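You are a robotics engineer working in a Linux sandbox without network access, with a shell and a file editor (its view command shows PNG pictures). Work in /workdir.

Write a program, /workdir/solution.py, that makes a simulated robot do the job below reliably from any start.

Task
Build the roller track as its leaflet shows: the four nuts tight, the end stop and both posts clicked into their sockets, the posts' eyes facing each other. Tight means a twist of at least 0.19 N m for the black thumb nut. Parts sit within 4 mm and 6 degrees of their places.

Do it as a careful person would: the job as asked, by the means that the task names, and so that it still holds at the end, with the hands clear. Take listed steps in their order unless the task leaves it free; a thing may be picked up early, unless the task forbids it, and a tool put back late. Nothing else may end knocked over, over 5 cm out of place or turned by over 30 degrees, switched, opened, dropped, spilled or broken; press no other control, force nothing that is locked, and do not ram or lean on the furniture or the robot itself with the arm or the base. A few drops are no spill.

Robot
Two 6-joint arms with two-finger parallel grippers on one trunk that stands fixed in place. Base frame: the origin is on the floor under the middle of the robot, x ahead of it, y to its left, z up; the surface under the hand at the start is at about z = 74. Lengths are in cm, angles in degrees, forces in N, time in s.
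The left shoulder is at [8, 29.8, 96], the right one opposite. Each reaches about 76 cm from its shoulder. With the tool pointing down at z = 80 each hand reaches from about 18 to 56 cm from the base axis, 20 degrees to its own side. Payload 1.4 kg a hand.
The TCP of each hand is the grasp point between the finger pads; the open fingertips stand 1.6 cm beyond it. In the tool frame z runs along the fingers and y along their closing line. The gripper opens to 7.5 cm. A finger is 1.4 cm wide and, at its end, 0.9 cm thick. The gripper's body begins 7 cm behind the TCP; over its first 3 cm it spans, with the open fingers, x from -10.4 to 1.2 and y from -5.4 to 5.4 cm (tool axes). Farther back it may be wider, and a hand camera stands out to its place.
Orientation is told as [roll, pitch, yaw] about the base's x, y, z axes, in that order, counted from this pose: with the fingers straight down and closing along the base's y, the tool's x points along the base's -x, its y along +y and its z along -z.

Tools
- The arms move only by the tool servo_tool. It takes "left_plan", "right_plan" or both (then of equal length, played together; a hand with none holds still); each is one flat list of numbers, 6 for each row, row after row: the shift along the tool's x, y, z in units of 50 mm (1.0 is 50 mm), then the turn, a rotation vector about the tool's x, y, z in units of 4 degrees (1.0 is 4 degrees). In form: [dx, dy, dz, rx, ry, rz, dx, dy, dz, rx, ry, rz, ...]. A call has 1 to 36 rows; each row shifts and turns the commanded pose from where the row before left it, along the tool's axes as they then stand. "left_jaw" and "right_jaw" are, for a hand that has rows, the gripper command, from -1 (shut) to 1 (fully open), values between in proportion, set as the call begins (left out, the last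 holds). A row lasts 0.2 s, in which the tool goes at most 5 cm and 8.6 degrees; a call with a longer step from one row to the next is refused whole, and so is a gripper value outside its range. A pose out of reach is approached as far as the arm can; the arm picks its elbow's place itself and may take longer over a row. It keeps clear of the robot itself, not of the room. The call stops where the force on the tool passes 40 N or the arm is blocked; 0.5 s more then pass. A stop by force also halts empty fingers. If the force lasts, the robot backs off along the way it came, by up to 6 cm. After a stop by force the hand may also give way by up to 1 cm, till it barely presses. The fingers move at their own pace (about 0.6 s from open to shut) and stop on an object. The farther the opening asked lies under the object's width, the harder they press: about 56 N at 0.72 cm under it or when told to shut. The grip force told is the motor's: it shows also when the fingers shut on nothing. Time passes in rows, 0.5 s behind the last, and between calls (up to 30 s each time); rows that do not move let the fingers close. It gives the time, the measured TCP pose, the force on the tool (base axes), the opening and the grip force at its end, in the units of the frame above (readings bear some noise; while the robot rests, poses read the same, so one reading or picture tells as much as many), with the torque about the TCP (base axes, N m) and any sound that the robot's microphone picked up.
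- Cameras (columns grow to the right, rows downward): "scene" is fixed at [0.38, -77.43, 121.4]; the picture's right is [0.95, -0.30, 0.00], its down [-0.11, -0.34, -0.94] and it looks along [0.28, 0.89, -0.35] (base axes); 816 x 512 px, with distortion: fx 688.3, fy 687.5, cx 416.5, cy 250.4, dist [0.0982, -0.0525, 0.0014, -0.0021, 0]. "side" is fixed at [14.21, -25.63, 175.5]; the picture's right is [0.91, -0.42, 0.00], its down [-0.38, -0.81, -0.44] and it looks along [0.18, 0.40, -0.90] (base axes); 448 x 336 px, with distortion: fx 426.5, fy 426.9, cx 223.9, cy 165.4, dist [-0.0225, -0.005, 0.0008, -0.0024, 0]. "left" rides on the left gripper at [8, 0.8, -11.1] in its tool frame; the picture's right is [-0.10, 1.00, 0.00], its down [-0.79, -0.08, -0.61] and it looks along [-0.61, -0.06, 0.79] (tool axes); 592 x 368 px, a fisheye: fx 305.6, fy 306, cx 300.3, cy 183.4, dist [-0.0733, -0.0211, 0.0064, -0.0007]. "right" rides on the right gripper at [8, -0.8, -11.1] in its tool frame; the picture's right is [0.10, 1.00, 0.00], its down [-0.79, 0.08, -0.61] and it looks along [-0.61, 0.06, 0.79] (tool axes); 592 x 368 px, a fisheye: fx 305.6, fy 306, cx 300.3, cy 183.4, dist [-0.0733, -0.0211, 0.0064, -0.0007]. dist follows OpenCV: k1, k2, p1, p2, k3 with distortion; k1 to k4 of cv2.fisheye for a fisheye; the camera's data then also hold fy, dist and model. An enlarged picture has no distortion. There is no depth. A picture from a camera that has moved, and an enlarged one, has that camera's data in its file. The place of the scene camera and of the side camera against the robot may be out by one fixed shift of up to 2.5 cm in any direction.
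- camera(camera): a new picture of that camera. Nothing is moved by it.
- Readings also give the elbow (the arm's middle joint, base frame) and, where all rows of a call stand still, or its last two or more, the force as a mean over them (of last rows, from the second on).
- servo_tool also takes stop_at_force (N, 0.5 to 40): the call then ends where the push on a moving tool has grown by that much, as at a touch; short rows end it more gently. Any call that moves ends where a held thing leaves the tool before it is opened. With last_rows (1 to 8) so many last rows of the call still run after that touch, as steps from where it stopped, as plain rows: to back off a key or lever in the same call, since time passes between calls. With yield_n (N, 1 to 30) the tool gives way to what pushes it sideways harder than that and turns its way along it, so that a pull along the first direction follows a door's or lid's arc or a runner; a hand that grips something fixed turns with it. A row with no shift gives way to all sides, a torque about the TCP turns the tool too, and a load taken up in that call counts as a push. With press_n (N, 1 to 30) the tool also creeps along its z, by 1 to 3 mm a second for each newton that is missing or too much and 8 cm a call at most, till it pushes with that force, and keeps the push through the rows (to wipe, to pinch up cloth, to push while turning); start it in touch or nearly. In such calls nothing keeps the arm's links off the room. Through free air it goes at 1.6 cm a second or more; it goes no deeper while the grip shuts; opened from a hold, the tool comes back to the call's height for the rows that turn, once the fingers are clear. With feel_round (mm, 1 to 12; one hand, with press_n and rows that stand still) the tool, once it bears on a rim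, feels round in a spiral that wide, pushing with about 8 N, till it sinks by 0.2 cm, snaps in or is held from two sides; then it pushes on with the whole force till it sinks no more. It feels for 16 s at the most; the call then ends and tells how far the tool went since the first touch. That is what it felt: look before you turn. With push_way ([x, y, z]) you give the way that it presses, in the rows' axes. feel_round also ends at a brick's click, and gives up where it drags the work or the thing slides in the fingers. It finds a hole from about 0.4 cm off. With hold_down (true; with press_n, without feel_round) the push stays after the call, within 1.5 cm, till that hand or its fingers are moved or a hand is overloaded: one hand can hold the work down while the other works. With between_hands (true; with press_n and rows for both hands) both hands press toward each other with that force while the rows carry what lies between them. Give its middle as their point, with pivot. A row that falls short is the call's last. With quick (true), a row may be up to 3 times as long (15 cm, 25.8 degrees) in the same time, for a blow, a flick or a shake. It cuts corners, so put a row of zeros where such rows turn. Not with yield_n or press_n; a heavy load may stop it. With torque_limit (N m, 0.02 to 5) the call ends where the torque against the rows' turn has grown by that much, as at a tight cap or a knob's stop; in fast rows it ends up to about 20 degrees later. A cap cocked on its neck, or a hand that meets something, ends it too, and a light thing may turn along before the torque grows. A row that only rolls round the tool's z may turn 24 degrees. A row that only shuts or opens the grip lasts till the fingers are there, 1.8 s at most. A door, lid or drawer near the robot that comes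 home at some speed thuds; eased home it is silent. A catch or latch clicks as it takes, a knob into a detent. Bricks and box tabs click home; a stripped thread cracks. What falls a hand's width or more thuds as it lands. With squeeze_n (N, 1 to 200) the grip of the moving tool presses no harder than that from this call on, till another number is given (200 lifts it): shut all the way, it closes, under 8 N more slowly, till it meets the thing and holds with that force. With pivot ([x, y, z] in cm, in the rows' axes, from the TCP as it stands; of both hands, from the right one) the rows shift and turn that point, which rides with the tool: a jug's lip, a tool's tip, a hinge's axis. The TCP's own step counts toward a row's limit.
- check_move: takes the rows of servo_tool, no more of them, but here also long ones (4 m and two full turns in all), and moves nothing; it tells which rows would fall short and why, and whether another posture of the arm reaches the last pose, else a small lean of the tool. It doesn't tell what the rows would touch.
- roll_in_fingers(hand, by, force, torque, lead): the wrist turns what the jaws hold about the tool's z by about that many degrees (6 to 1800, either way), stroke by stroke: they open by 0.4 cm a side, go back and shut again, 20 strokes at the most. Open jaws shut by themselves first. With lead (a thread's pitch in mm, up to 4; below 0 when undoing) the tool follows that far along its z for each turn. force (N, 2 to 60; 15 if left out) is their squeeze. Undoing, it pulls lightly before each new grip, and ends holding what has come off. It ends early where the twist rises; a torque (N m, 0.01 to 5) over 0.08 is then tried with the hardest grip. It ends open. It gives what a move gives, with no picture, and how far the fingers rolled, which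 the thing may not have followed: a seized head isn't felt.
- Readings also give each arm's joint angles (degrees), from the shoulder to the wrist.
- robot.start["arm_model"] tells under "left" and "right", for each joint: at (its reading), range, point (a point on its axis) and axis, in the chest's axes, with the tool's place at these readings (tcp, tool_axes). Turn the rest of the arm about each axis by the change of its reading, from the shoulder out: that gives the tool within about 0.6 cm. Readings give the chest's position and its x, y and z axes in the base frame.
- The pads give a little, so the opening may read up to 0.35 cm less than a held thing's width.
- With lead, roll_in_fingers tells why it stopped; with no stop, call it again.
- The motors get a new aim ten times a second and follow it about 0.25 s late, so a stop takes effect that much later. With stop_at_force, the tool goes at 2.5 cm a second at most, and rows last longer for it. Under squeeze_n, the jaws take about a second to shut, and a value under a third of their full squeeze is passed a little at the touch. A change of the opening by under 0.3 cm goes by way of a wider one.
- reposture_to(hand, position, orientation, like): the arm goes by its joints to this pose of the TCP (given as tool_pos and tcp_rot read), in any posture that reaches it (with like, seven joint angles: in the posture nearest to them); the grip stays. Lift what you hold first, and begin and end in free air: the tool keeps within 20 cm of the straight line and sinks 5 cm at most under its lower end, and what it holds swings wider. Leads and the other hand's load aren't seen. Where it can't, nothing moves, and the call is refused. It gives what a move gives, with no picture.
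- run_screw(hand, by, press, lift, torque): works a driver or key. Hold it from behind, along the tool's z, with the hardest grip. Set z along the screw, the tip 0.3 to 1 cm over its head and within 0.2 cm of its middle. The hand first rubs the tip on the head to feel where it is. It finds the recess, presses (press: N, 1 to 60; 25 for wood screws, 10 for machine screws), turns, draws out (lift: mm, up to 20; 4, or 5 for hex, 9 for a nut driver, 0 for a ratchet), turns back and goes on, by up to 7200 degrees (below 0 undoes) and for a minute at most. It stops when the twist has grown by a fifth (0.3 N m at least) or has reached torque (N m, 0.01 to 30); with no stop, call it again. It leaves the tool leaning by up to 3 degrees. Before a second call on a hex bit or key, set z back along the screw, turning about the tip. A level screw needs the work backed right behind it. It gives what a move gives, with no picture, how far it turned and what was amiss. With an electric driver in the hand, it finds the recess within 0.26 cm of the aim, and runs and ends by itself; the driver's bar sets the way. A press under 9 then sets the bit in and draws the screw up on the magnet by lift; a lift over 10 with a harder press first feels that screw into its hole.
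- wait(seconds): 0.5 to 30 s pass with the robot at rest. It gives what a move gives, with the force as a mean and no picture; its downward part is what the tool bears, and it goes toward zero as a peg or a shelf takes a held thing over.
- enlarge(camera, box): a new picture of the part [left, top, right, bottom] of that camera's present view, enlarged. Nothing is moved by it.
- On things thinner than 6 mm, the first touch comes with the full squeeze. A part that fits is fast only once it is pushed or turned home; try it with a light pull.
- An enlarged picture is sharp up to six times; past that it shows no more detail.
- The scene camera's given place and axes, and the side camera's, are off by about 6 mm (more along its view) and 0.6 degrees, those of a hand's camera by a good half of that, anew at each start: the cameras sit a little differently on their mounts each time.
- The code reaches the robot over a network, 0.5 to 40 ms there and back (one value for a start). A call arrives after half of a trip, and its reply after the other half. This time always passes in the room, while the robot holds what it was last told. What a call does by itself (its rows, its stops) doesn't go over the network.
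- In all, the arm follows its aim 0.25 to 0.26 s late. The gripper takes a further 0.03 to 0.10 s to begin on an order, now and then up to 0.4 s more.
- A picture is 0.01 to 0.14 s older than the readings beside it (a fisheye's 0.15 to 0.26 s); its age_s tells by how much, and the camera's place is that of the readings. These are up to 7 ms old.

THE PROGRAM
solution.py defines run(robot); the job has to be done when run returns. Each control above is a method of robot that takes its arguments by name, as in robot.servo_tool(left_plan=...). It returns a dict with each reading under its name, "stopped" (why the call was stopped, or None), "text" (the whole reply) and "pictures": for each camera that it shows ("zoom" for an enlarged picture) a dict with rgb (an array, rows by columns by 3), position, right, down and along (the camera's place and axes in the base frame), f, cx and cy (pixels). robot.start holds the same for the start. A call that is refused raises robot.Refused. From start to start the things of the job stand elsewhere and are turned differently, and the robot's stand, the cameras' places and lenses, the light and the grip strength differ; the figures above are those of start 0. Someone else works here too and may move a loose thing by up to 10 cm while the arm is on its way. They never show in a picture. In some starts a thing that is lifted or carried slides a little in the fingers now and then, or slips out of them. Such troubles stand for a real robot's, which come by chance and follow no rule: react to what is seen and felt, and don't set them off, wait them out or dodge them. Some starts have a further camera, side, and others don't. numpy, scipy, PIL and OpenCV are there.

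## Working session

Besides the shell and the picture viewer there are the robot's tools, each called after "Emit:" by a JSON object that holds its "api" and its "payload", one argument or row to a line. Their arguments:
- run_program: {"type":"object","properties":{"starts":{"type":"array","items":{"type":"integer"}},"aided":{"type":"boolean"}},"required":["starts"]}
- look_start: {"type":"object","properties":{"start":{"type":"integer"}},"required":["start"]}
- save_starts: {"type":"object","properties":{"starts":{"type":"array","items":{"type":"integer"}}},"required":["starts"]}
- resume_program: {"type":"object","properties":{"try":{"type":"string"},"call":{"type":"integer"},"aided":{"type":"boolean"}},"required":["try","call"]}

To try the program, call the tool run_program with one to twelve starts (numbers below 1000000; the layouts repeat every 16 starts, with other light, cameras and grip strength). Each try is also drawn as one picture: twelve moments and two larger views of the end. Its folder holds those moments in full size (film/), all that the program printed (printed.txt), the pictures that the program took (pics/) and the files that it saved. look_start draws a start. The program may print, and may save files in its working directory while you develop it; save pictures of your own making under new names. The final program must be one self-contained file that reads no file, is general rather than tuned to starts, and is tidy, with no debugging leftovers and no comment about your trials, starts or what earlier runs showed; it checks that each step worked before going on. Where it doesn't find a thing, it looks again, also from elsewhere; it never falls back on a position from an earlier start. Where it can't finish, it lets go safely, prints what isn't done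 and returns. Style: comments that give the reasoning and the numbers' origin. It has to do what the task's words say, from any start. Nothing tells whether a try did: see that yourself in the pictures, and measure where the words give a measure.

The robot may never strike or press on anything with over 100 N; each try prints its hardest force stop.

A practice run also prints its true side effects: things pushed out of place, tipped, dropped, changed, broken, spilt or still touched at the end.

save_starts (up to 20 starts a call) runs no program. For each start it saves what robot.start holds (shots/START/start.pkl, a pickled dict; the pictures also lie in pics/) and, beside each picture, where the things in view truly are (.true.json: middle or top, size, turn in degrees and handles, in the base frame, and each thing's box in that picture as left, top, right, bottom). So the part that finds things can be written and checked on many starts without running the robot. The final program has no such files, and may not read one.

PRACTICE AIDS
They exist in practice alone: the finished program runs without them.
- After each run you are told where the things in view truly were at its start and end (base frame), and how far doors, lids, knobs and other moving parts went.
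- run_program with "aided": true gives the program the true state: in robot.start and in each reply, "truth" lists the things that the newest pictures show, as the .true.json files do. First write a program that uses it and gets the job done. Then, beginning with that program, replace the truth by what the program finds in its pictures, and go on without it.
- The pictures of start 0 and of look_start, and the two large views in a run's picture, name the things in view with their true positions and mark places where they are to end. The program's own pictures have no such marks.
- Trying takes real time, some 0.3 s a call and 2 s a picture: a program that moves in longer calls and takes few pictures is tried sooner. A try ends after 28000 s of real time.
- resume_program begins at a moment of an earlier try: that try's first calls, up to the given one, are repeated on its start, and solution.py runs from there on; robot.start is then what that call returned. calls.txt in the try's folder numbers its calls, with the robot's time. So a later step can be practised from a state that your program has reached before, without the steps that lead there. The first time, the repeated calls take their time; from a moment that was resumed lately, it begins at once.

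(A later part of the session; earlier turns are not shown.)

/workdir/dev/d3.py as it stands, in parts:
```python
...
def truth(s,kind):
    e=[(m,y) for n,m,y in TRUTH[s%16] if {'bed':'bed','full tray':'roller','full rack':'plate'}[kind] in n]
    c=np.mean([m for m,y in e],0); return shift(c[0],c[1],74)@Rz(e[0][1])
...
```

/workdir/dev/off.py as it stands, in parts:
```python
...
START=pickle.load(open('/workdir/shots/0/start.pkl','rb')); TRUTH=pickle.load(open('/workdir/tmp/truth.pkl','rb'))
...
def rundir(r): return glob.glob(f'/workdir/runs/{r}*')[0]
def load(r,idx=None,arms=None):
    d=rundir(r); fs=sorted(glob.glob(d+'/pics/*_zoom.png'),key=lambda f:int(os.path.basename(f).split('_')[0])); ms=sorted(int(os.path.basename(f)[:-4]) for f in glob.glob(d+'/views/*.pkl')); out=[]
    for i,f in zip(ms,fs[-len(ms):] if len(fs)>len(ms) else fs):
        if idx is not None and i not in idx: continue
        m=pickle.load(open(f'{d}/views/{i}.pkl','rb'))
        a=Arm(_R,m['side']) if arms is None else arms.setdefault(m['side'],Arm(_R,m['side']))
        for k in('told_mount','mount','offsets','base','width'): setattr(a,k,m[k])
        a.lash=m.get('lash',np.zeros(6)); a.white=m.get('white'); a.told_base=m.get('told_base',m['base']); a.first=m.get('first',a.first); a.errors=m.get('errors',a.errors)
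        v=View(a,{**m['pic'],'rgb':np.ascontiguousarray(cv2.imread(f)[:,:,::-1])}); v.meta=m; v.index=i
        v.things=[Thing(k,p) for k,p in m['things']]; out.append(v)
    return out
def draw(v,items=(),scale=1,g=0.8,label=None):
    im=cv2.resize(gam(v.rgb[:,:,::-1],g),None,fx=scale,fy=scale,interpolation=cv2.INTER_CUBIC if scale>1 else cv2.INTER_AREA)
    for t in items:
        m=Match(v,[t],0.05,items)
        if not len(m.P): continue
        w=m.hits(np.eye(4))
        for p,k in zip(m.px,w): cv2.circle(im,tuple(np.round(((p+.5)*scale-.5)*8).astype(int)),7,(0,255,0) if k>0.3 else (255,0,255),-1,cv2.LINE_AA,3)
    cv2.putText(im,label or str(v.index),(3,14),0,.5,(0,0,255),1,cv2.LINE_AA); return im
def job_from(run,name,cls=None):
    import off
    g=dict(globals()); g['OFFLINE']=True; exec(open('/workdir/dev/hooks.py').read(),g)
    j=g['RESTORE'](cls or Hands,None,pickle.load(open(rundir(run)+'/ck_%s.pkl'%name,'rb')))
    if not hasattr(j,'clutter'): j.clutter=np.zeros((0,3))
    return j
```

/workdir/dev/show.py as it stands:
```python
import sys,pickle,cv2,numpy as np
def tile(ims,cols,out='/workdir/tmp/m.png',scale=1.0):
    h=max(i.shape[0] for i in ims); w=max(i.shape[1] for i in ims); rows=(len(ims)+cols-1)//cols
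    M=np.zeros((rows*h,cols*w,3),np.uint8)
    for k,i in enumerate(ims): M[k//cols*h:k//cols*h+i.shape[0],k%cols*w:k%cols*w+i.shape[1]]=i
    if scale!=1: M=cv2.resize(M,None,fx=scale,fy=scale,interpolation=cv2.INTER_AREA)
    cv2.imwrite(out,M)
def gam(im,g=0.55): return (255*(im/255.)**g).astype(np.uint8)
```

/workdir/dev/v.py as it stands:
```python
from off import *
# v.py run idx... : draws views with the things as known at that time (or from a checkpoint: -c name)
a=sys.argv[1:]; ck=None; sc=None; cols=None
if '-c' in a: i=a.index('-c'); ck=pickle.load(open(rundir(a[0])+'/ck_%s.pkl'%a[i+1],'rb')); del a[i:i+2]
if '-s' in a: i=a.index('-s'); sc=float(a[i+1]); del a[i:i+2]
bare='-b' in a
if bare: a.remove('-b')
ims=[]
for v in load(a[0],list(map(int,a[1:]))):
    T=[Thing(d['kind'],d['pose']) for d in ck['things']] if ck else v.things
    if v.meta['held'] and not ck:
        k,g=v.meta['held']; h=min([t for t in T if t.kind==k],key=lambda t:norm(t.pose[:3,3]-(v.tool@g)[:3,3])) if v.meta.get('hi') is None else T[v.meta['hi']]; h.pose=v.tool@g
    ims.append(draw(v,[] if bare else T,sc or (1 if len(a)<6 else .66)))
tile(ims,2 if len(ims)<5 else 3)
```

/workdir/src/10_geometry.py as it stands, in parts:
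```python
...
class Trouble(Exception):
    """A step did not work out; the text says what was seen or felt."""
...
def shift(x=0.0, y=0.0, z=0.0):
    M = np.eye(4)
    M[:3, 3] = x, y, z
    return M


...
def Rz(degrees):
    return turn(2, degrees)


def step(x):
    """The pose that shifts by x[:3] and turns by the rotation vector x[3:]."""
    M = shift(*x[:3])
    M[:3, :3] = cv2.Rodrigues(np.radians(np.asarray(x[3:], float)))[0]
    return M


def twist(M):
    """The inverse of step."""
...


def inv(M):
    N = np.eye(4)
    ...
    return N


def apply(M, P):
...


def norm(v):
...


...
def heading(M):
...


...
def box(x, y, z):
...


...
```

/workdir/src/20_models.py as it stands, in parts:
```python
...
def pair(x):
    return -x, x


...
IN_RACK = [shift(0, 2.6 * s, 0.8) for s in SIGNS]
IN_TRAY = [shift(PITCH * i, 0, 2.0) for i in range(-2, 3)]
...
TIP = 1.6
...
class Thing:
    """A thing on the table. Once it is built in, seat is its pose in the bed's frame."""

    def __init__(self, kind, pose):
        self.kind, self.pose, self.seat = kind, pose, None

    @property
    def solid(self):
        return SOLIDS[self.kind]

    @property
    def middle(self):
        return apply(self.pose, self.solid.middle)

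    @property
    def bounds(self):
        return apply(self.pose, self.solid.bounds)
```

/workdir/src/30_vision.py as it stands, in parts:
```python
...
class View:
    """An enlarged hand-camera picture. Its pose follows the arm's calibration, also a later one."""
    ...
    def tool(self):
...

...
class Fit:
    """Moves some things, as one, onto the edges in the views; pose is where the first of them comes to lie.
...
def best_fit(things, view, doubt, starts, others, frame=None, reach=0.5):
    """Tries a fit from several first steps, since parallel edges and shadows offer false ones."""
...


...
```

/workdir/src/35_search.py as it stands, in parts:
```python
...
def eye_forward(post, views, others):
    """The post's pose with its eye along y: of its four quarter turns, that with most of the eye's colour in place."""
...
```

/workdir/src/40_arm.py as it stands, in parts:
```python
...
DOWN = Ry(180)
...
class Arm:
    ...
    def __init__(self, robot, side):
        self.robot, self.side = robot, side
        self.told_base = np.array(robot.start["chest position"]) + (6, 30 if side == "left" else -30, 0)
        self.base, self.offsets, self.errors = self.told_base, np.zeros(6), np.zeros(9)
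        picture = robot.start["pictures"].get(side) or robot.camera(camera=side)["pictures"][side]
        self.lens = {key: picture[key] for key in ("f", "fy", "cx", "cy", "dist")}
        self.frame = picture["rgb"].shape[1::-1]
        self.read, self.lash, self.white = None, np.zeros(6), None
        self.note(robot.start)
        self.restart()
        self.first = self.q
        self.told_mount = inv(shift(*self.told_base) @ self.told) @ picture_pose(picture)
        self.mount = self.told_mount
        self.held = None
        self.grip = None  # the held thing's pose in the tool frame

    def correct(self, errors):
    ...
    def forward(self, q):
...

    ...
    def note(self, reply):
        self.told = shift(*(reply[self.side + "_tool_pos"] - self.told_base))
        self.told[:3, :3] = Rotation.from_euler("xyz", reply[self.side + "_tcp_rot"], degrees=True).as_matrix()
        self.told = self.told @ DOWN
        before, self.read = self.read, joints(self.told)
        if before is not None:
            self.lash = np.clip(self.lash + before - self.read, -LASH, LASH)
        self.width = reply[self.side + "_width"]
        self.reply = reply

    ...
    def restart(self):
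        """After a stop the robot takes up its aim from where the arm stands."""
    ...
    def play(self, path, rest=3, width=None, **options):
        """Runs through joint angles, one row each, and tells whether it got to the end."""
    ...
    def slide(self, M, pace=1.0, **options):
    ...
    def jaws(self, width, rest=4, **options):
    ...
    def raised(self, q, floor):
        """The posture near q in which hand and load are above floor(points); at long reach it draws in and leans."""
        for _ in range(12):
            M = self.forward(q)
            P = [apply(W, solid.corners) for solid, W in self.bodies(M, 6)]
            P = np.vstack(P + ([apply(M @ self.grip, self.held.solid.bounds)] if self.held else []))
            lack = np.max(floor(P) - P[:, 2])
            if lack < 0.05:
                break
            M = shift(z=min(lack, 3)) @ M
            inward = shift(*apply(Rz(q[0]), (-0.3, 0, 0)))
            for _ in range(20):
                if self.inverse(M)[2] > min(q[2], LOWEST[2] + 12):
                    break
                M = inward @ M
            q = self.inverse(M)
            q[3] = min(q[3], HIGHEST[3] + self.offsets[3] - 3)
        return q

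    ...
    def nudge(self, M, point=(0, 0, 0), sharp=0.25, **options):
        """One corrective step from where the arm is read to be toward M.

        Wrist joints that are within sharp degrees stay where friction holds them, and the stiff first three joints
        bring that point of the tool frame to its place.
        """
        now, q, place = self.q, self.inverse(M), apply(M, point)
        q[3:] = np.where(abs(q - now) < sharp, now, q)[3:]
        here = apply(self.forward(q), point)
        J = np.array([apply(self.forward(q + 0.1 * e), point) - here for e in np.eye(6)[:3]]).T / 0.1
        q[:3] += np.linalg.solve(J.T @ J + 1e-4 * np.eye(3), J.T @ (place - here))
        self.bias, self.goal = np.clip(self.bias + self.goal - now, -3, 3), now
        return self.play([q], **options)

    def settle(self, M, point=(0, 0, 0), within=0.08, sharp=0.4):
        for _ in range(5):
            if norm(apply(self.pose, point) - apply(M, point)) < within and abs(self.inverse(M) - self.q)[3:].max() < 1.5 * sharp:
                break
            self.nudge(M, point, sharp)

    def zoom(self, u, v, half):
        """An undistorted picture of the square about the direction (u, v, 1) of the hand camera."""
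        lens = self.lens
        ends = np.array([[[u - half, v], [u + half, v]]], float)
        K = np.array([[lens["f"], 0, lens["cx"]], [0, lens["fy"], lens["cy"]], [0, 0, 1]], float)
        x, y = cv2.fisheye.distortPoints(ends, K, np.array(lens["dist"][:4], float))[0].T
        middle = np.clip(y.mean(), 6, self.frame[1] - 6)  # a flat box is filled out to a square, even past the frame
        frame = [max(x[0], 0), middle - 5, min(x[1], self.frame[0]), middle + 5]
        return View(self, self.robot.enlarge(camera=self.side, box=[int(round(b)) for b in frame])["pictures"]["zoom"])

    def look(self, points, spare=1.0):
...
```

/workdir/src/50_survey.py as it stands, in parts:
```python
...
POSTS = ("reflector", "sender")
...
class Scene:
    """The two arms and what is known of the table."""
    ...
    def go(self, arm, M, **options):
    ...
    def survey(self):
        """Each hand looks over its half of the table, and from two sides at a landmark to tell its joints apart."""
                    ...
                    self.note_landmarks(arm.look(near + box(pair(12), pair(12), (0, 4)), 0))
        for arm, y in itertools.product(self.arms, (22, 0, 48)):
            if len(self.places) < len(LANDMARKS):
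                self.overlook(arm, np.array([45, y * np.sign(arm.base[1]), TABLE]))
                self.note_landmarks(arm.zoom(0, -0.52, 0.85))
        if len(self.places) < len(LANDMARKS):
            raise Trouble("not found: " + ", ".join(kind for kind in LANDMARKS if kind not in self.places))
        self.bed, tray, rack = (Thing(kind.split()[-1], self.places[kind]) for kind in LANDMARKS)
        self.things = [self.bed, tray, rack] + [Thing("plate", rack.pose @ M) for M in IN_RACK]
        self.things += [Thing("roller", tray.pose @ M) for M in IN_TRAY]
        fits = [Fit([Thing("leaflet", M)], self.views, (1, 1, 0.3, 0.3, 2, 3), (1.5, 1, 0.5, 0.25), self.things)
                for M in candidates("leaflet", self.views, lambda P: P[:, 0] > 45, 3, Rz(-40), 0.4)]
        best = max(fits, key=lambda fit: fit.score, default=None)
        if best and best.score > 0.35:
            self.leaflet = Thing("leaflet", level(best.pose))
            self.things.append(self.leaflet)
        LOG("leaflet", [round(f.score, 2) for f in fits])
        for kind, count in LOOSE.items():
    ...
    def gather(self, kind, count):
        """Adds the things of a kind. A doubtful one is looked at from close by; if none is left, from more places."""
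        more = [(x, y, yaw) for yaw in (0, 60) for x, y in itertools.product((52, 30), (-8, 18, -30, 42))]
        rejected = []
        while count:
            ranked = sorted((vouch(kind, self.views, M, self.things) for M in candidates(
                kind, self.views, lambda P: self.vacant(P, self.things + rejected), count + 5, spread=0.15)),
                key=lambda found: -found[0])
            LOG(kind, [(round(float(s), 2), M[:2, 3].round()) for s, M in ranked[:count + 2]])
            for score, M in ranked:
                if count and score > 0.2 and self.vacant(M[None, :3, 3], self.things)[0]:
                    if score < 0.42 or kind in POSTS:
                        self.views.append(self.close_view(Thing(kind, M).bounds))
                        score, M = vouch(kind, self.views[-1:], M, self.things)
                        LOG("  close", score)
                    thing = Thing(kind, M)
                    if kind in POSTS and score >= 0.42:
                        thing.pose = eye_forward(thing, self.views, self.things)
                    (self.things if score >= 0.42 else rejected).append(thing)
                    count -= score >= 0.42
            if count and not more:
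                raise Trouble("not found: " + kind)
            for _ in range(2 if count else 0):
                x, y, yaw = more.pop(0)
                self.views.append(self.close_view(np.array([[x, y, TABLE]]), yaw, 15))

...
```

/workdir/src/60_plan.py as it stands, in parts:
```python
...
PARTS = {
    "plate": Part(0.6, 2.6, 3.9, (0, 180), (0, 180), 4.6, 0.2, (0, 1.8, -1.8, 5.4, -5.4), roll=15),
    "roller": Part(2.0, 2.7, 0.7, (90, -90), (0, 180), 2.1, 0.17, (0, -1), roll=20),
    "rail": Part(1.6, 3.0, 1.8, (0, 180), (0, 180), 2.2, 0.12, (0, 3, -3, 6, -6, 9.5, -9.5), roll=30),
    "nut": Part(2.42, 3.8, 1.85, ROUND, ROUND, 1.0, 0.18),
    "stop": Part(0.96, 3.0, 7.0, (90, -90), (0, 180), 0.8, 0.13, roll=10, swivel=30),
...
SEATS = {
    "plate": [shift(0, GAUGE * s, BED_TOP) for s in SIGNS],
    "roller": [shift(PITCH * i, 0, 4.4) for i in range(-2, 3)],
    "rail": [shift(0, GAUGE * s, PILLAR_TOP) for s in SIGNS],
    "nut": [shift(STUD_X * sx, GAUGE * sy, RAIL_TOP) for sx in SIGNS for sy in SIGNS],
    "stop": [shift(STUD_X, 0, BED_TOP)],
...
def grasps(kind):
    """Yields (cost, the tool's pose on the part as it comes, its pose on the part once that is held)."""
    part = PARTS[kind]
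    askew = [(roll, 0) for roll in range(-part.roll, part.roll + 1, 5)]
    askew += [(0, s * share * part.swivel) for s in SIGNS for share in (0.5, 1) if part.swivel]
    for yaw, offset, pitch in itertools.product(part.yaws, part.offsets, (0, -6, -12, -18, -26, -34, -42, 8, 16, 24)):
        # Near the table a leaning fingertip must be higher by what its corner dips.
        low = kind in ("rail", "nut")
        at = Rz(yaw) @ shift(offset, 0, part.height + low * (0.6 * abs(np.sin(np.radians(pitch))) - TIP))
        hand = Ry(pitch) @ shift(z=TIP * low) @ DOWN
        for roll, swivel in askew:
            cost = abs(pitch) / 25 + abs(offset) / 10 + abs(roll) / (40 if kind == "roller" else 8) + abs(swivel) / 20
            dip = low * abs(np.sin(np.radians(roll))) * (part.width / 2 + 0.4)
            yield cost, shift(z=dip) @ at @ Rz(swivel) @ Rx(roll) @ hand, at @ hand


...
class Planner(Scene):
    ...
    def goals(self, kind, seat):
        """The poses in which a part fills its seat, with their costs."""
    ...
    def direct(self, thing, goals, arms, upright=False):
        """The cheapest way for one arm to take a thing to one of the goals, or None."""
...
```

View /workdir/start0/pics/000_scene.png

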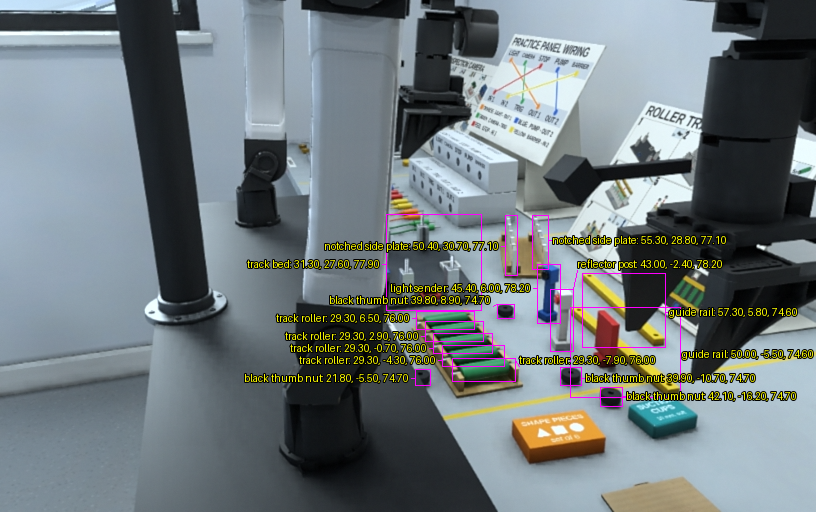

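View /workdir/start0/pics/000_left.png

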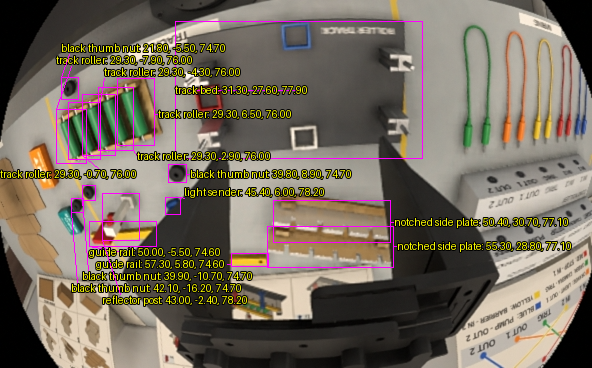

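```bash
cd /workdir; ls runs/011_start27 runs/011_start27/pics | head -40; ls runs/011_start27/pics | sed 's/.*_//' | sort | uniq -c; tail -30 runs/011_start27/calls.txt | cut -c1-150; cat runs/011_start27/log.txt | tail -60 | cut -c1-220
```

```text
runs/011_start27:
calls.txt
ck_plate0.pkl
ck_plate1.pkl
ck_roller0.pkl
ck_roller1.pkl
ck_survey.pkl
film
film.png
log.txt
pics
printed.txt
solution.py
views

runs/011_start27/pics:
000_left.json
000_left.png
000_right.json
000_right.png
000_scene.json
000_scene.png
000_side.json
000_side.png
004_zoom.json
004_zoom.png
006_zoom.json
006_zoom.png
008_zoom.json
008_zoom.png
011_zoom.json
011_zoom.png
013_zoom.json
013_zoom.png
016_zoom.json
016_zoom.png
019_zoom.json
019_zoom.png
022_zoom.json
022_zoom.png
      1 left.json
      1 left.png
      1 right.json
      1 right.png
      1 scene.json
      1 scene.png
      1 side.json
      1 side.png
     50 zoom.json
     50 zoom.png
133 252.8 s servo_tool
134 254.1 s servo_tool
135 254.1 s enlarge
136 256.1 s servo_tool
137 258.0 s servo_tool
138 259.9 s servo_tool
139 259.9 s enlarge
140 264.1 s servo_tool
141 264.1 s enlarge
142 266.0 s servo_tool
143 267.3 s servo_tool
144 268.6 s servo_tool
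145 270.0 s servo_tool
146 271.3 s servo_tool
147 272.6 s servo_tool
148 273.9 s servo_tool
149 274.0 s enlarge
150 275.4 s servo_tool
151 276.8 s servo_tool
152 278.1 s servo_tool
153 279.4 s servo_tool
154 280.8 s servo_tool
155 282.1 s servo_tool
156 282.1 s enlarge
157 284.4 s servo_tool
158 286.1 s servo_tool
159 286.1 s enlarge
160 289.0 s servo_tool
161 291.4 s servo_tool
162 291.4 s enlarge
[204.8 v35] refit roller [ 0.07 -0.    0.06 -0.35 -0.01 -0.9 ] 0.52 308
[213.4 v35] down [ 0.08 -0.16 -0.17  0.83  0.02 -0.02] [-0.9, -2.0, 1.0]
[215.4 v35] shut 1.84 33.30 [ 0.06 -0.1  -0.1   0.83 -0.08 -0.02]
[217.3 v36] grip [-0.13  0.02  0.15  0.07 -2.98  0.21] 0.52 209 sd [0.02 0.05 0.04 3.88 0.27 0.12]
[221.5 v36] hover [ 0.03  0.15  0.47  0.03 -0.35 -0.18]
[221.5 v37] bed [-0.17  0.08 -0.1  -0.16  0.41  0.1 ] 0.79 703
[221.5 v37] grip [-0.03 -0.01  0.01  0.04  0.23 -0.24] 0.43 101 sd [0.06 0.12 0.11 8.05 0.74 0.51]
[223.2 v37]   off 0.14 [-0.05  0.13 -0.35  0.16  0.07 -0.04]
[224.5 v37]   off 0.12 [-0.    0.12 -0.04  0.26  0.07 -0.05]
[225.8 v37]   off 0.12 [-0.    0.12 -0.03  0.26  0.07 -0.05]
[227.2 v37]   off 0.08 [0.07 0.03 0.05 0.27 0.07 0.05]
[227.2 v38] bed [ 0.07 -0.02  0.07  0.05  0.08 -0.16] 0.79 700
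[227.2 v38] grip [ 0.04  0.01 -0.02 -0.01 -0.08  0.04] 0.43 100 sd [0.06 0.13 0.11 8.25 0.75 0.5 ]
[227.2 v38]   off 0.17 [ 0.15  0.06 -0.01  0.27  0.14  0.16]
[228.6 v38]   off 0.06 [0.04 0.02 0.01 0.16 0.14 0.08]
[228.6 v39] bed [ 0.1  -0.04 -0.   -0.01 -0.04 -0.1 ] 0.79 698
[228.6 v39] grip [ 0.01  0.01 -0.02 -0.02  0.07  0.07] 0.45 100 sd [0.06 0.13 0.11 8.19 0.73 0.5 ]
[228.6 v39]   off 0.15 [0.15 0.   0.03 0.23 0.09 0.11]
[230.7 v39] in 0.40 [0.38 0.1  1.78 0.14 0.09 0.12] [-0.9, 0.1, 0.3]
[232.4 v39] down 0.14 [0.11 0.08 0.33 0.33 0.09 0.1 ] [-0.6, -0.1, 4.1]
[232.4 v40] bed [ 0.01  0.17 -0.16  0.08 -0.04  0.16] 0.82 587
[232.4 v40] grip [-0.08 -0.03 -0.02  0.05  0.48 -0.02] 0.51 61 sd [0.11 0.13 0.17 8.65 1.05 0.58]
[232.4 v40] seen 0.19 [ 0.11  0.15  0.5   0.87  0.09 -0.06]
[237.2 v41] bed [ 0.02 -0.24  0.27 -0.16 -0.16 -0.15] 0.80 358
[237.2 v41] refit roller [ 0.1  -0.18 -0.1   0.28 -0.01  0.15] 0.78 221
[237.2 v41] CHECK roller0 cpu 51
[237.2 v41] PLAN roller 5.22 [0. 0. 0. 0. 0. 0.] [ -0.     1.     0.7   -4.71  -4.71 -89.91] 4.10
[245.6 v42] refit roller [ 0.47 -0.    0.7  -1.03 -0.03 -0.4 ] 0.73 264
[254.1 v43] refit roller [-0.09  0.03 -0.02 -0.41 -0.01 -0.3 ] 0.70 300
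[256.1 v43] down [ 0.29  0.12  0.12 -0.1   0.32 -0.23] [-0.1, -1.8, -1.0]
[258.0 v43] shut 1.85 33.20 [ 0.22  0.01  0.09  0.11 -0.08 -0.12]
[259.9 v44] grip [ 0.1   0.01 -0.25  0.07 -2.37 -0.28] 0.51 234 sd [0.02 0.04 0.04 3.29 0.23 0.36]
[264.1 v44] hover [-0.   -0.19  0.11  0.1  -0.1  -0.17]
[264.1 v45] bed [ 0.08  0.15 -0.18  0.08 -0.03  0.08] 0.71 789
[264.1 v45] grip [ 0.01  0.01 -0.01 -0.   -0.    0.  ] 0.36 84 sd [0.1  0.07 0.16 8.61 0.89 0.68]
[266.0 v45]   off 0.26 [-0.09  0.24  0.04  0.19 -0.02  0.09]
[267.3 v45]   off 0.20 [ 0.12  0.17  0.03  0.88 -0.11  0.  ]
[268.6 v45]   off 0.21 [ 0.07  0.2  -0.21  0.28  0.19 -0.02]
[270.0 v45]   off 0.18 [ 0.03  0.17  0.03  0.48 -0.01 -0.11]
[271.3 v45]   off 0.20 [ 0.11  0.15  0.04  0.38 -0.01 -0.21]
[272.6 v45]   off 0.18 [ 0.1   0.14  0.03  0.38 -0.01 -0.11]
[273.9 v46] bed [-0.04  0.15  0.05  0.23  0.13  0.18] 0.70 777
[273.9 v46] grip [-0.02 -0.01  0.01  0.   -0.   -0.14] 0.40 84 sd [0.09 0.07 0.14 8.7  0.89 0.66]
[273.9 v46]   off 0.28 [-0.06  0.26 -0.09  0.61  0.13 -0.36]
[275.4 v46]   off 0.19 [ 0.07  0.18 -0.04  0.51  0.13  0.04]
[276.8 v46]   off 0.22 [-0.05  0.21 -0.01  0.41  0.13 -0.16]
[278.1 v46]   off 0.17 [ 0.05  0.16 -0.03  0.41  0.03 -0.05]
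[279.4 v46]   off 1.50 [-0.37 -1.44  0.14 -3.69  0.53  0.17]
[280.8 v46]   off 0.12 [ 0.02 -0.11  0.15 -0.09  0.03  0.34]
[282.1 v47] bed [-0.   -0.1  -0.06 -0.21 -0.13  0.08] 0.69 809
[282.1 v47] grip [-0.04  0.01 -0.07  0.01 -0.57  0.01] 0.42 82 sd [0.11 0.07 0.17 8.66 0.98 0.66]
[282.1 v47]   off 0.21 [-0.04 -0.19 -0.06 -0.97 -0.1   0.25]
[284.4 v47] in 0.09 [ 0.07 -0.05  1.52 -0.37 -0.3   0.17] [-0.8, 1.4, 5.7]
[286.1 v47] down 0.12 [0.06 0.11 0.59 0.33 0.21 0.05] [-0.2, 0.2, 26.3]
[286.1 v48] bed [-0.02 -0.18 -0.3  -0.41  0.14 -0.17] 0.69 752
[286.1 v48] grip [ 0.07 -0.01  0.06  0.04 -0.24  0.18] 0.36 58 sd [0.11 0.07 0.19 9.07 1.69 0.84]
[286.1 v48] seen 0.05 [ 0.04  0.04  0.83 -0.32  0.38  0.04]
[291.4 v49] bed [ 0.04  0.11 -0.1  -0.09  0.11 -0.26] 0.54 104
[291.4 v49] refit roller [ 0.04  0.03  0.48 -0.09  0.01  0.84] 0.39 232
[291.4 v49] CHECK roller1 cpu 56
```

```bash
cd /workdir/dev; python3 v.py 011_start27 20 21 22 24 36 38 -s 0.66
```

```text
(no output)
```

View /workdir/tmp/m.png

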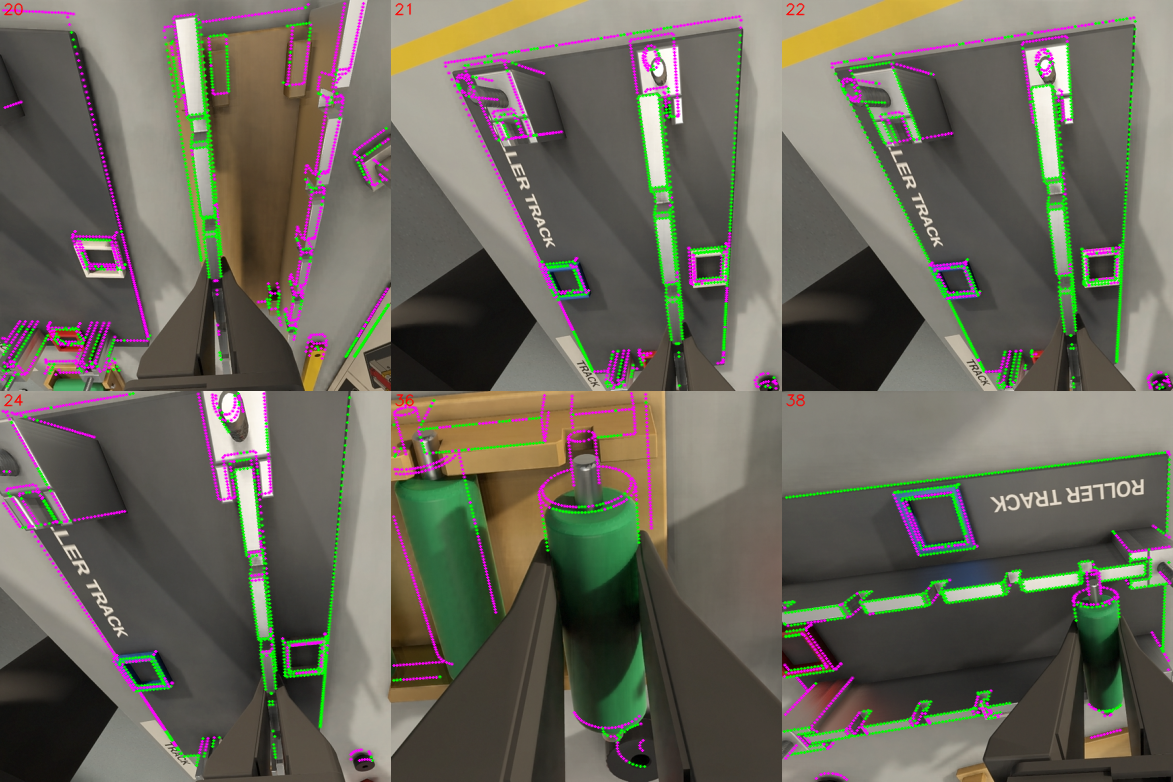

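```bash
cd /workdir/dev; cat > d18.py <<'E'
from off import *
for v in load('011_start27',(37,38,39,45,46,47,48)):
    print(v.index,v.read.round(1),v.arm.offsets,v.tool[:3,3],twist(v.tool@DOWN)[3:])
print(START['arm_model']['left'])
E
python3 d18.py; cat ../runs/011_start27/printed.txt | tail -5
```

```text
37 [-22.9  34.8   5.7 -36.4   7.5  17.1] [-0.31 -0.4  -1.46  2.85 -1.11 -0.16] [37.74 17.5  82.4 ] [ 7.76  2.64 -6.56]
38 [-23.1  36.2   5.4 -36.8   7.8  17.1] [-0.31 -0.4  -1.46  2.85 -1.11 -0.16] [37.81 17.46 81.7 ] [ 8.25  3.12 -6.79]
39 [-23.2  36.3   5.2 -36.8   7.8  17.1] [-0.31 -0.4  -1.46  2.85 -1.11 -0.16] [37.84 17.34 81.74] [ 8.2   3.02 -6.89]
45 [-26.   30.4  11.1 -45.5   1.9  19.1] [-0.31 -0.4  -1.46  2.85 -1.11 -0.16] [37.58 13.55 82.46] [-0.41 -3.02 -7.36]
46 [-26.   31.7  12.3 -47.6   1.9  18.8] [-0.31 -0.4  -1.46  2.85 -1.11 -0.16] [37.49 13.64 81.21] [-0.3  -2.71 -7.66]
47 [-25.9  31.8  12.3 -48.4   2.2  19.3] [-0.31 -0.4  -1.46  2.85 -1.11 -0.16] [37.82 13.61 81.09] [-0.24 -3.46 -7.01]
48 [-25.6  34.1  13.5 -50.8   1.5  18.9] [-0.31 -0.4  -1.46  2.85 -1.11 -0.16] [37.51 13.76 79.29] [-0.44 -2.19 -7.22]
{'at': [5.8, -0.22, 0.0, 106.37, 73.41, 90.46, 5.31], 'range': [[-148.0, 173.0], [-88.0, 118.0], [0.0, 0.0], [2.0, 175.0], [-88.0, 88.0], [2.0, 178.0], [-118.0, 118.0]], 'point': [[6.0, 30.0, -4.09], [7.99, 29.8, 0.0], [7.99, 29.8, 0.0], [7.89, 29.81, 26.4], [32.96, 27.26, 25.34], [36.95, 26.86, 17.97], [33.05, 27.28, 14.42]], 'axis': [[0.0, 0.0, -1.0], [0.1011, 0.9949, 0.0], [0.0, 0.0, 0.0], [0.1011, 0.9949, 0.0], [0.1011, 0.9949, 0.0], [0.9949, -0.1011, 0.0075], [-0.0082, -0.0073, 0.9999]], 'slides': [False, False, False, False, False, False, False], 'tcp': [28.76, 27.41, 1.28], 'tool_axes': [[-0.9999, 0.0085, -0.0082], [0.0085, 0.9999, 0.0073], [0.0082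, 0.0073, -0.9999]]}
```

```bash
cd /workdir; python3 - <<'E'
import re
def sub(f,a,b,n=1):
    s=open(f).read(); assert a in s,(f,a); open(f,'w').write(s.replace(a,b) if n==0 else s.replace(a,b,n))
sub('src/20_models.py','''    """A thing on the table. Once it is built in, seat is its pose in the bed's frame."""

    def __init__(self, kind, pose):
        self.kind, self.pose, self.seat = kind, pose, None

''','''    """A thing on the table, or in a holder (bed, rack, tray or arm) with which it moves; local is its pose in that."""

    def __init__(self, kind, local, holder=None):
        self.kind, self.local, self.holder = kind, local, holder

    def put(self, pose, holder):
        self.local, self.holder = inv(holder.pose) @ pose if holder else pose, holder

    @property
    def pose(self):
        return self.holder.pose @ self.local if self.holder else self.local

''')
sub('src/40_arm.py','''        self.held = None
        self.grip = None  # the held thing's pose in the tool frame
''','''        self.held = None
''')
sub('src/40_arm.py','apply(M @ self.grip, self.held.solid.bounds)','apply(M @ self.held.local, self.held.solid.bounds)')
sub('src/40_arm.py','np.clip(self.bias + self.goal - now, -3, 3)','np.clip(self.bias + self.goal - now, -1.5, 1.5)')
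sub('src/40_arm.py','''        return View(self, self.robot.enlarge(camera=self.side, box=[int(round(b)) for b in frame])["pictures"]["zoom"])
''','''        reply = self.robot.enlarge(camera=self.side, box=[int(round(b)) for b in frame])
        if self.side + "_tool_pos" in reply:
            self.note(reply)
        else:
            LOG("no readings", list(reply))
        return View(self, reply["pictures"]["zoom"])
''')
sub('src/50_survey.py','''[Thing("plate", rack.pose @ M) for M in IN_RACK]''','''[Thing("plate", M, rack) for M in IN_RACK]''')
sub('src/50_survey.py','''[Thing("roller", tray.pose @ M) for M in IN_TRAY]''','''[Thing("roller", M, tray) for M in IN_TRAY]''')
sub('src/50_survey.py','thing.pose = eye_forward(thing, self.views, self.things)','thing.local = eye_forward(thing, self.views, self.things)')
sub('src/60_plan.py','''        at = Rz(yaw) @ shift(offset, 0, part.height''','''        at = shift(y=0.2 * (kind in POSTS)) @ Rz(yaw) @ shift(offset, 0, part.height''')
E
cat > src/70_hands.py <<'E'
# ------------------------------------------------------------------------------------------------ taking and setting

def spread(a, b, reach):
    """First steps for a fit: a grid of three by three along two axes."""
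    return [reach * (i * np.eye(6)[a] + j * np.eye(6)[b]) for i in (0, -1, 1) for j in (0, -1, 1)]


class Hands(Planner):
    def locate(self, thing, view, rough):
        """Puts a resting thing, with all that it holds, where the view shows it; tells whether the view does."""
        group = [thing] + [t for t in self.things if t.holder is thing]
        spin = 0.01 if thing.kind == "nut" else np.degrees(1 / thing.solid.radius)
        doubt = np.array([1, 1, 0.6, 0.7, 0.7, 0.6 * spin]) * (0.7 if rough else 0.25)
        if rough:
            fit = best_fit(group, view, doubt, spread(0, 1, 0.8), self.things)
        else:
            fit = Fit(group, [view], doubt, (0.3, 0.15, 0.08), self.things)
        LOG("locate", thing.kind, fit.x, fit.score, fit.count)
        if fit.score > 0.38:
            thing.put(fit.pose, thing.holder)
        return fit.score > 0.38

    def see_grip(self, view, plan, rough):
        """Measures how the held thing sits in the fingers, which centre it and square it but for its pitch."""
        thing = view.arm.held
        x = twist(thing.local @ plan.hold) * (1, 0, 1, 0, 1, 0)
        thing.local = step(x) @ inv(plan.hold)
        doubt = (0.3, 0.04, 0.3, 0.2, 2, 0.25) if rough else (0.15, 0.04, 0.15, 0.2, 1, 0.25)
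        fit = best_fit([thing], view, doubt, spread(0, 2, 0.4)[:9 if rough else 1], self.things, view.tool, 0.3)
        thing.put(fit.pose, view.arm)
        LOG("grip", twist(thing.local @ plan.hold), fit.score, fit.count)

    def pick(self, thing, plan):
        arm, part = plan.arm, PARTS[thing.kind]
        depth = thing.solid.bounds[-1, 2] - part.height + TIP  # how far the fingertips reach past its top
        self.go(arm, thing.pose @ plan.pick @ shift(z=-depth - 3.5), width=part.opening)
        view = arm.look(thing.bounds, 2.5)
        if not self.locate(thing.holder or thing, view, True) or thing.holder and not self.locate(thing, view, False):
            raise Trouble("the %s does not show where it was" % thing.kind)
        M = thing.pose @ plan.pick @ shift(z=-depth - 0.6)
        arm.slide(M, 1.5)
        arm.settle(M, (0, 0, TIP), 0.15, 0.8)
        if not self.locate(thing, arm.look(thing.bounds, 0.8), False):
            raise Trouble("the %s does not show where it was" % thing.kind)
        M = thing.pose @ plan.pick
        arm.settle(M @ shift(z=-depth - 0.6), (0, 0, TIP), 0.12, 0.8)
        arm.slide(M, 1.5)
        LOG("down", twist(inv(M) @ arm.pose), arm.force)
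        arm.settle(M, (0, 0, TIP), 0.15, 0.8, 2)
        LOG("down", twist(inv(M) @ arm.pose), arm.force)
        arm.jaws(0, 6, squeeze_n=200)
        LOG("shut", arm.width, arm.reply[arm.side + "_grip_force"], twist(inv(M) @ arm.pose))
        if abs(arm.width - part.width + 0.1) > 0.35:
            raise Trouble("the fingers shut to %.1f cm on the %s" % (arm.width, thing.kind))
        arm.held = thing
        thing.put(thing.pose @ plan.pick @ inv(plan.hold), arm)
        arm.slide(shift(z=2.5) @ M, 1.3)
        self.see_grip(arm.look(thing.bounds, 0.8), plan, True)

    def misfit(self, thing, seat):
        """How far a part's ends are beside their places over the seat, and its whole step from the seat."""
        N = inv(self.bed.pose @ seat) @ thing.pose
        P = thing.solid.bounds * (1, 1, 0)
        return norm((apply(N, P) - P)[:, :2]).max(), twist(N)

    def insert(self, plan, seat):
        arm = plan.arm
        thing, part = arm.held, PARTS[arm.held.kind]

        def tool(height):
            return self.bed.pose @ shift(z=height) @ seat @ inv(thing.local)

        def look(rough=False):
            around = apply(self.bed.pose @ seat, box(pair(4), pair(4), [0]))
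            view = arm.look(np.vstack([thing.bounds, apply(self.bed.pose @ seat, thing.solid.bounds), around]), 1.5)
            if not self.locate(self.bed, view, rough):
                raise Trouble("the bed does not show where it was")
            self.see_grip(view, plan, rough)

        def align():
            for _ in range(6):
                off, x = self.misfit(thing, seat)
                LOG("  off", off, x - (0, 0, part.entry, 0, 0, 0))
                if off < 0.5 * part.play and abs(x[2] - part.entry - 0.35) < 0.15:
                    break
                arm.nudge(tool(part.entry + 0.35), thing.local[:3, 3])

        self.go(arm, tool(part.entry + 1.8))
        look(True)
        arm.slide(tool(part.entry + 0.35))
        for attempt in range(4):
            align()
            look()
            align()
            arm.slide(tool(part.entry - 0.45))
            off, x = self.misfit(thing, seat)
            LOG("peck", off, x - (0, 0, part.entry, 0, 0, 0), arm.force)
            look()
            off, x = self.misfit(thing, seat)
            ends = apply(inv(self.bed.pose @ seat) @ thing.pose, thing.solid.bounds * (1, 1, 0))[:, 2]
            LOG("seen", off, x - (0, 0, part.entry, 0, 0, 0), ends.max() - part.entry)
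            if ends.max() < part.entry - 0.15:
                break
            arm.slide(tool(part.entry + 0.35))
        else:
            raise Trouble("the %s does not go in" % thing.kind)
        if thing.kind != "nut":
            arm.slide(tool(-0.3), 0.8)
            LOG("down", *self.misfit(thing, seat), arm.force, arm.reply["text"][-200:])
        if thing.kind in ("stop",) + POSTS:
            arm.play([], 10, press_n=20)
            LOG("press", *self.misfit(thing, seat), arm.force, arm.reply["text"])
            arm.restart()
        look()
        LOG("seen", *self.misfit(thing, seat))

    def release(self, arm, holder):
        thing, part = arm.held, PARTS[arm.held.kind]
        thing.put(thing.pose, holder)
        arm.held = None
        arm.jaws(part.width + 0.7)
        arm.slide(arm.forward(arm.goal) @ shift(z=-4), 1.5)
E
python3 - <<'E'
def sub(f,a,b,n=1):
    s=open(f).read(); assert a in s,(f,a); open(f,'w').write(s.replace(a,b) if n==0 else s.replace(a,b,n))
f='/workdir/src/40_arm.py'
sub(f,'''within=0.08, sharp=0.4):
        for _ in range(5):''','''within=0.08, sharp=0.4, tries=4):
        for _ in range(tries):''')
sub(f,'''        self.width = reply[self.side + "_width"]
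''','''        self.width, self.force = reply[self.side + "_width"], np.array(reply[self.side + "_ft_force"])
''')
E
cat > dev/hooks.py <<'E'

# ==== development hooks (not part of the final program) ====
import pickle as _pk, os as _os, time as _time, glob as _glob, traceback as _tb
np.set_printoptions(suppress=True,precision=2,linewidth=200,legacy='1.25')
_LOG=open('log.txt','w',buffering=1) if not globals().get('OFFLINE') else None
_NV=[0]; _SC=[]
def _clock(): return max([x.reply['clock'] for x in getattr(_SC[0],'arms',[])] or [0]) if _SC else 0
def LOG(*a):
    print('[%.1f v%d]'%(_clock(),_NV[0]-1),*[('%.2f'%x if isinstance(x,float) else x) for x in a],file=_LOG)
_START=int(_os.getcwd().split('start')[-1].split('_')[0]) if 'start' in _os.getcwd() else 0
if not globals().get('OFFLINE'):
    _vi=View.__init__
    def _vinit(self,arm,picture):
        _vi(self,arm,picture); self.index=_NV[0]; _NV[0]+=1; ts=_SC[0].things
        _os.makedirs('views',exist_ok=True)
        _pk.dump(dict(side=arm.side,width=arm.width,pic={**picture,'rgb':None},told_mount=arm.told_mount,mount=arm.mount,offsets=arm.offsets,base=arm.base,told_base=arm.told_base,first=arm.first,errors=arm.errors,lash=arm.lash,white=arm.white,clock=arm.reply['clock'],
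                      held=arm.held and (arm.held.kind,arm.held.local),hi=arm.held and ts.index(arm.held),things=[(t.kind,t.pose) for t in ts],holders=[ts.index(t.holder) if t.holder in ts else None for t in ts]),open('views/%d.pkl'%self.index,'wb'))
    View.__init__=_vinit
    _si=Scene.__init__
    def _sinit(self,*a): _SC.append(self); self.things=[]; _si(self,*a)
    Scene.__init__=_sinit
def CHECK(job,name):
    "pickles the job's state for resume_program"
    robot=job.arms[0].robot; pics=[a.reply.get('pictures') for a in job.arms]
    class P(_pk.Pickler):
        def persistent_id(s,o):
            if o is robot: return 'robot'
            if isinstance(o,View) or o is not None and any(o is p for p in pics): return 'none'
            if isinstance(o,type) and globals().get(o.__name__) is o: return o.__name__
    with open('ck_%.2f_%s.pkl'%(_clock(),name.replace(' ','-')),'wb') as f: P(f).dump(job)
    LOG('CHECK',name,'cpu %.0f'%_time.process_time())
def RESTORE(cls,robot,f=None):
    if f is None:
        fs=_glob.glob('/workdir/tmp/ck/%d_*.pkl'%_START); t=lambda f: float(f.split('_')[-1][:-4]); f=min(fs,key=lambda f:abs(t(f)-robot.start['clock'])); LOG('restored',f,robot.start['clock'])
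    class U(_pk.Unpickler):
        def persistent_load(s,k): return robot if k=='robot' else None if k=='none' else globals().get(k,cls)
    job=U(open(f,'rb')).load(); job.__class__=cls; _SC[:]=[job]; return job
def COMPARE(job):
    T=_pk.load(open('/workdir/tmp/truth.pkl','rb'))[_START%16]; o=''
    for t in job.things:
        c=[(norm(t.middle[:2]-m[:2]),(heading(t.pose)-y+180)%360-180) for n,m,y in T if t.kind in n.replace('reflector post','reflector')]
        if c: d,a=min(c); o+=' %s %.1f'%(t.kind[:3],d)+(' (%.0f)'%a if t.kind in POSTS else '')
    LOG('vs truth',o)
E
cat > dev/ck.sh <<'E'
#!/bin/bash
# ck.sh run : checkpoints with their call numbers; makes them the current ones for RESTORE
python3 - "$1" <<'P'
import sys,glob,pickle,shutil,os
d=glob.glob('/workdir/runs/'+sys.argv[1]+'*')[0]; calls=[l.split() for l in open(d+'/calls.txt') if l[0].isdigit()]; s=d.split('start')[-1].split('_')[0]; o=[]
for f in glob.glob('/workdir/tmp/ck/%s_*.pkl'%s): os.remove(f)
for f in glob.glob(d+'/ck_*.pkl'):
    _,t,name=os.path.basename(f)[:-4].split('_'); t=float(t); shutil.copy(f,'/workdir/tmp/ck/%s_%.2f.pkl'%(s,t))
    c=[c for c in calls if abs(float(c[1])-t)<0.06]; o.append((t,name,c[-1][0] if c else '?'))
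print(os.path.basename(d),' '.join('%s:%s'%x[1:] for x in sorted(o)))
P
E
python3 - <<'E'
def sub(f,a,b,n=1):
    s=open(f).read(); assert a in s,(f,a); open(f,'w').write(s.replace(a,b) if n==0 else s.replace(a,b,n))
s=open('/workdir/dev/off.py').read(); s=s[:s.index('def job_from')]+'''def job_from(run,name,cls=None):
    g=dict(globals()); g['OFFLINE']=True; exec(open('/workdir/dev/hooks.py').read(),g)
    return g['RESTORE'](cls or globals().get('Job',Hands),None,sorted(glob.glob(rundir(run)+'/ck_*_%s.pkl'%name))[-1])
'''
s=s.replace("v.things=[Thing(k,p) for k,p in m['things']]; out.append(v)","""v.things=[Thing(k,p) for k,p in m['things']]; out.append(v)
        for t,h in zip(v.things,m.get('holders',[])):
            if h is not None: t.put(t.pose,v.things[h])
        a.read=v.read; a.lash=np.zeros(6)
        if m.get('hi') is not None: a.held=v.things[m['hi']]; a.held.put(v.tool@m['held'][1],a)""")
open('/workdir/dev/off.py','w').write(s)
open('/workdir/dev/v.py','w').write('''from off import *
# v.py run idx... : draws views with the things as known at that time (or from a checkpoint: -c name; -n: as known at the next view)
a=sys.argv[1:]; ck=None; sc=None
if '-c' in a: i=a.index('-c'); ck=job_from(a[0],a[i+1]); del a[i:i+2]
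if '-s' in a: i=a.index('-s'); sc=float(a[i+1]); del a[i:i+2]
bare='-b' in a; nxt='-n' in a; a=[x for x in a if x not in('-b','-n')]
ims=[]
for v in load(a[0],list(map(int,a[1:]))):
    T=ck.things if ck else v.things
    if nxt:
        m=pickle.load(open(rundir(a[0])+'/views/%d.pkl'%(v.index+1),'rb')); T=[Thing(k,v.tool@m['held'][1] if i==m['hi']==v.meta['hi'] else p) for i,(k,p) in enumerate(m['things'])]
    ims.append(draw(v,[] if bare else T,sc or (1 if len(a)<6 else .66)))
tile(ims,2 if len(ims)<5 else 3)
''')
E
cat > dev/e5.py <<'E'
def run(robot):
    try:
        if robot.start['clock']>1: job=RESTORE(Hands,robot)
        else: job=Hands(robot); job.survey(); COMPARE(job); CHECK(job,'survey')
        for kind in PARTS:
            for k,seat in enumerate(SEATS[kind]):
                if any(t.holder is job.bed and t.kind==kind and norm(t.local[:3,3]-seat[:3,3])<1.5 for t in job.things): continue
                t0=_time.process_time(); plan=None
                for thing in sorted([t for t in job.things if t.kind==kind and t.holder is not job.bed],key=lambda t:norm(t.middle-job.arms[0].base-(25,0,0))):
                    plan=job.direct(thing,job.goals(kind,seat),job.arms[:1],kind=='nut') or job.direct(thing,job.goals(kind,seat),job.arms[1:],kind=='nut')
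                    if plan: break
                if not plan: LOG('NO PLAN',kind); continue
                LOG('PLAN',kind,plan.arm.side,plan.cost,twist(inv(plan.hold)@plan.pick),twist(plan.hold@DOWN),_time.process_time()-t0)
                arm=plan.arm; job.pick(thing,plan); s=inv(job.bed.pose)@plan.goal
                s=min([inv(job.bed.pose)@g for c,g in job.goals(kind,seat)],key=lambda g:norm(twist(inv(g)@s)))
                job.insert(plan,s)
                if kind=='nut':
                    CHECK(job,'nuton%d'%k)
                    for i in range(3):
                        r=robot.roll_in_fingers(hand=arm.side,by=720,force=15,torque=0.3,lead=2); arm.note(r); arm.restart(); LOG('roll',*job.misfit(thing,s),r['text'])
                        if r['stopped']: break
                job.release(arm,job.bed); thing.local=s
                v=arm.look(thing.bounds,4); job.locate(job.bed,v,False); job.locate(thing,v,False); LOG('placed',*job.misfit(thing,s))
                CHECK(job,'%s%d'%(kind,k))
    except Exception: LOG(_tb.format_exc())
E
./build.sh dev/e5.py
```

```text
(no output)
```

Emit:
{"api": "run_program", "payload": {
  "starts": [16]
}}

```text
start 16: the program ran to its end; ended at 235 s after 87 calls; force stops 0; side effects: none; picture: runs/013_start16/film.png
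truly, at the start (base frame, cm): track bed middle [31.3, 27.6, 77.9], turned -95.0 degrees; notched side plate middle [50.4, 30.6, 77.1], turned -111.0 degrees; guide rail middle [50.0, -5.5, 74.6], turned -90.0 degrees; notched side plate middle [55.3, 28.8, 77.1], turned -111.0 degrees; guide rail middle [57.3, 5.8, 74.6], turned -96.0 degrees; track roller middle [29.3, 6.4, 76.0], turned -90.0 degrees; track roller middle [29.3, 2.8, 76.0], turned -90.0 degrees; track roller middle [29.3, -0.8, 76.0], turned -90.0 degrees; track roller middle [29.3, -4.4, 76.0], turned -90.0 degrees; track roller middle [29.3, -8.0, 76.0], turned -90.0 degrees; black thumb nut middle [39.8, 8.9, 74.7], turned 82.0 degrees; black thumb nut middle [39.9, -10.7, 74.7], turned -100.0 degrees; black thumb nut middle [21.8, -5.5, 74.7], turned -131.0 degrees; black thumb nut middle [42.1, -16.2, 74.7], turned -91.0 degrees; light sender middle [45.4, 6.0, 78.2], turned 102.0 degrees; reflector post middle [43.0, -2.4, 78.2], turned -102.0 degrees
truly, at the end (base frame, cm): track bed middle [31.3, 27.6, 77.9], turned -95.0 degrees; notched side plate middle [50.4, 30.6, 77.1], turned -111.0 degrees; guide rail middle [50.0, -5.5, 74.6], turned -90.0 degrees; notched side plate middle [55.3, 28.8, 77.1], turned -111.0 degrees; guide rail middle [57.3, 5.8, 74.6], turned -96.0 degrees; track roller middle [29.3, 6.4, 76.0], turned -90.0 degrees; track roller middle [29.3, 2.8, 76.0], turned -90.0 degrees; track roller middle [29.3, -0.8, 76.0], turned -90.0 degrees; track roller middle [29.3, -4.4, 76.0], turned -90.0 degrees; track roller middle [29.3, -8.0, 76.0], turned -90.0 degrees; black thumb nut middle [39.8, 8.9, 74.7], turned 82.0 degrees; black thumb nut middle [39.9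, -10.7, 74.7], turned -100.0 degrees; black thumb nut middle [21.8, -5.5, 74.7], turned -131.0 degrees; black thumb nut middle [42.1, -16.2, 74.7], turned -91.0 degrees; light sender middle [45.4, 6.0, 78.2], turned 102.0 degrees; reflector post middle [43.0, -2.4, 78.2], turned -102.0 degrees
```

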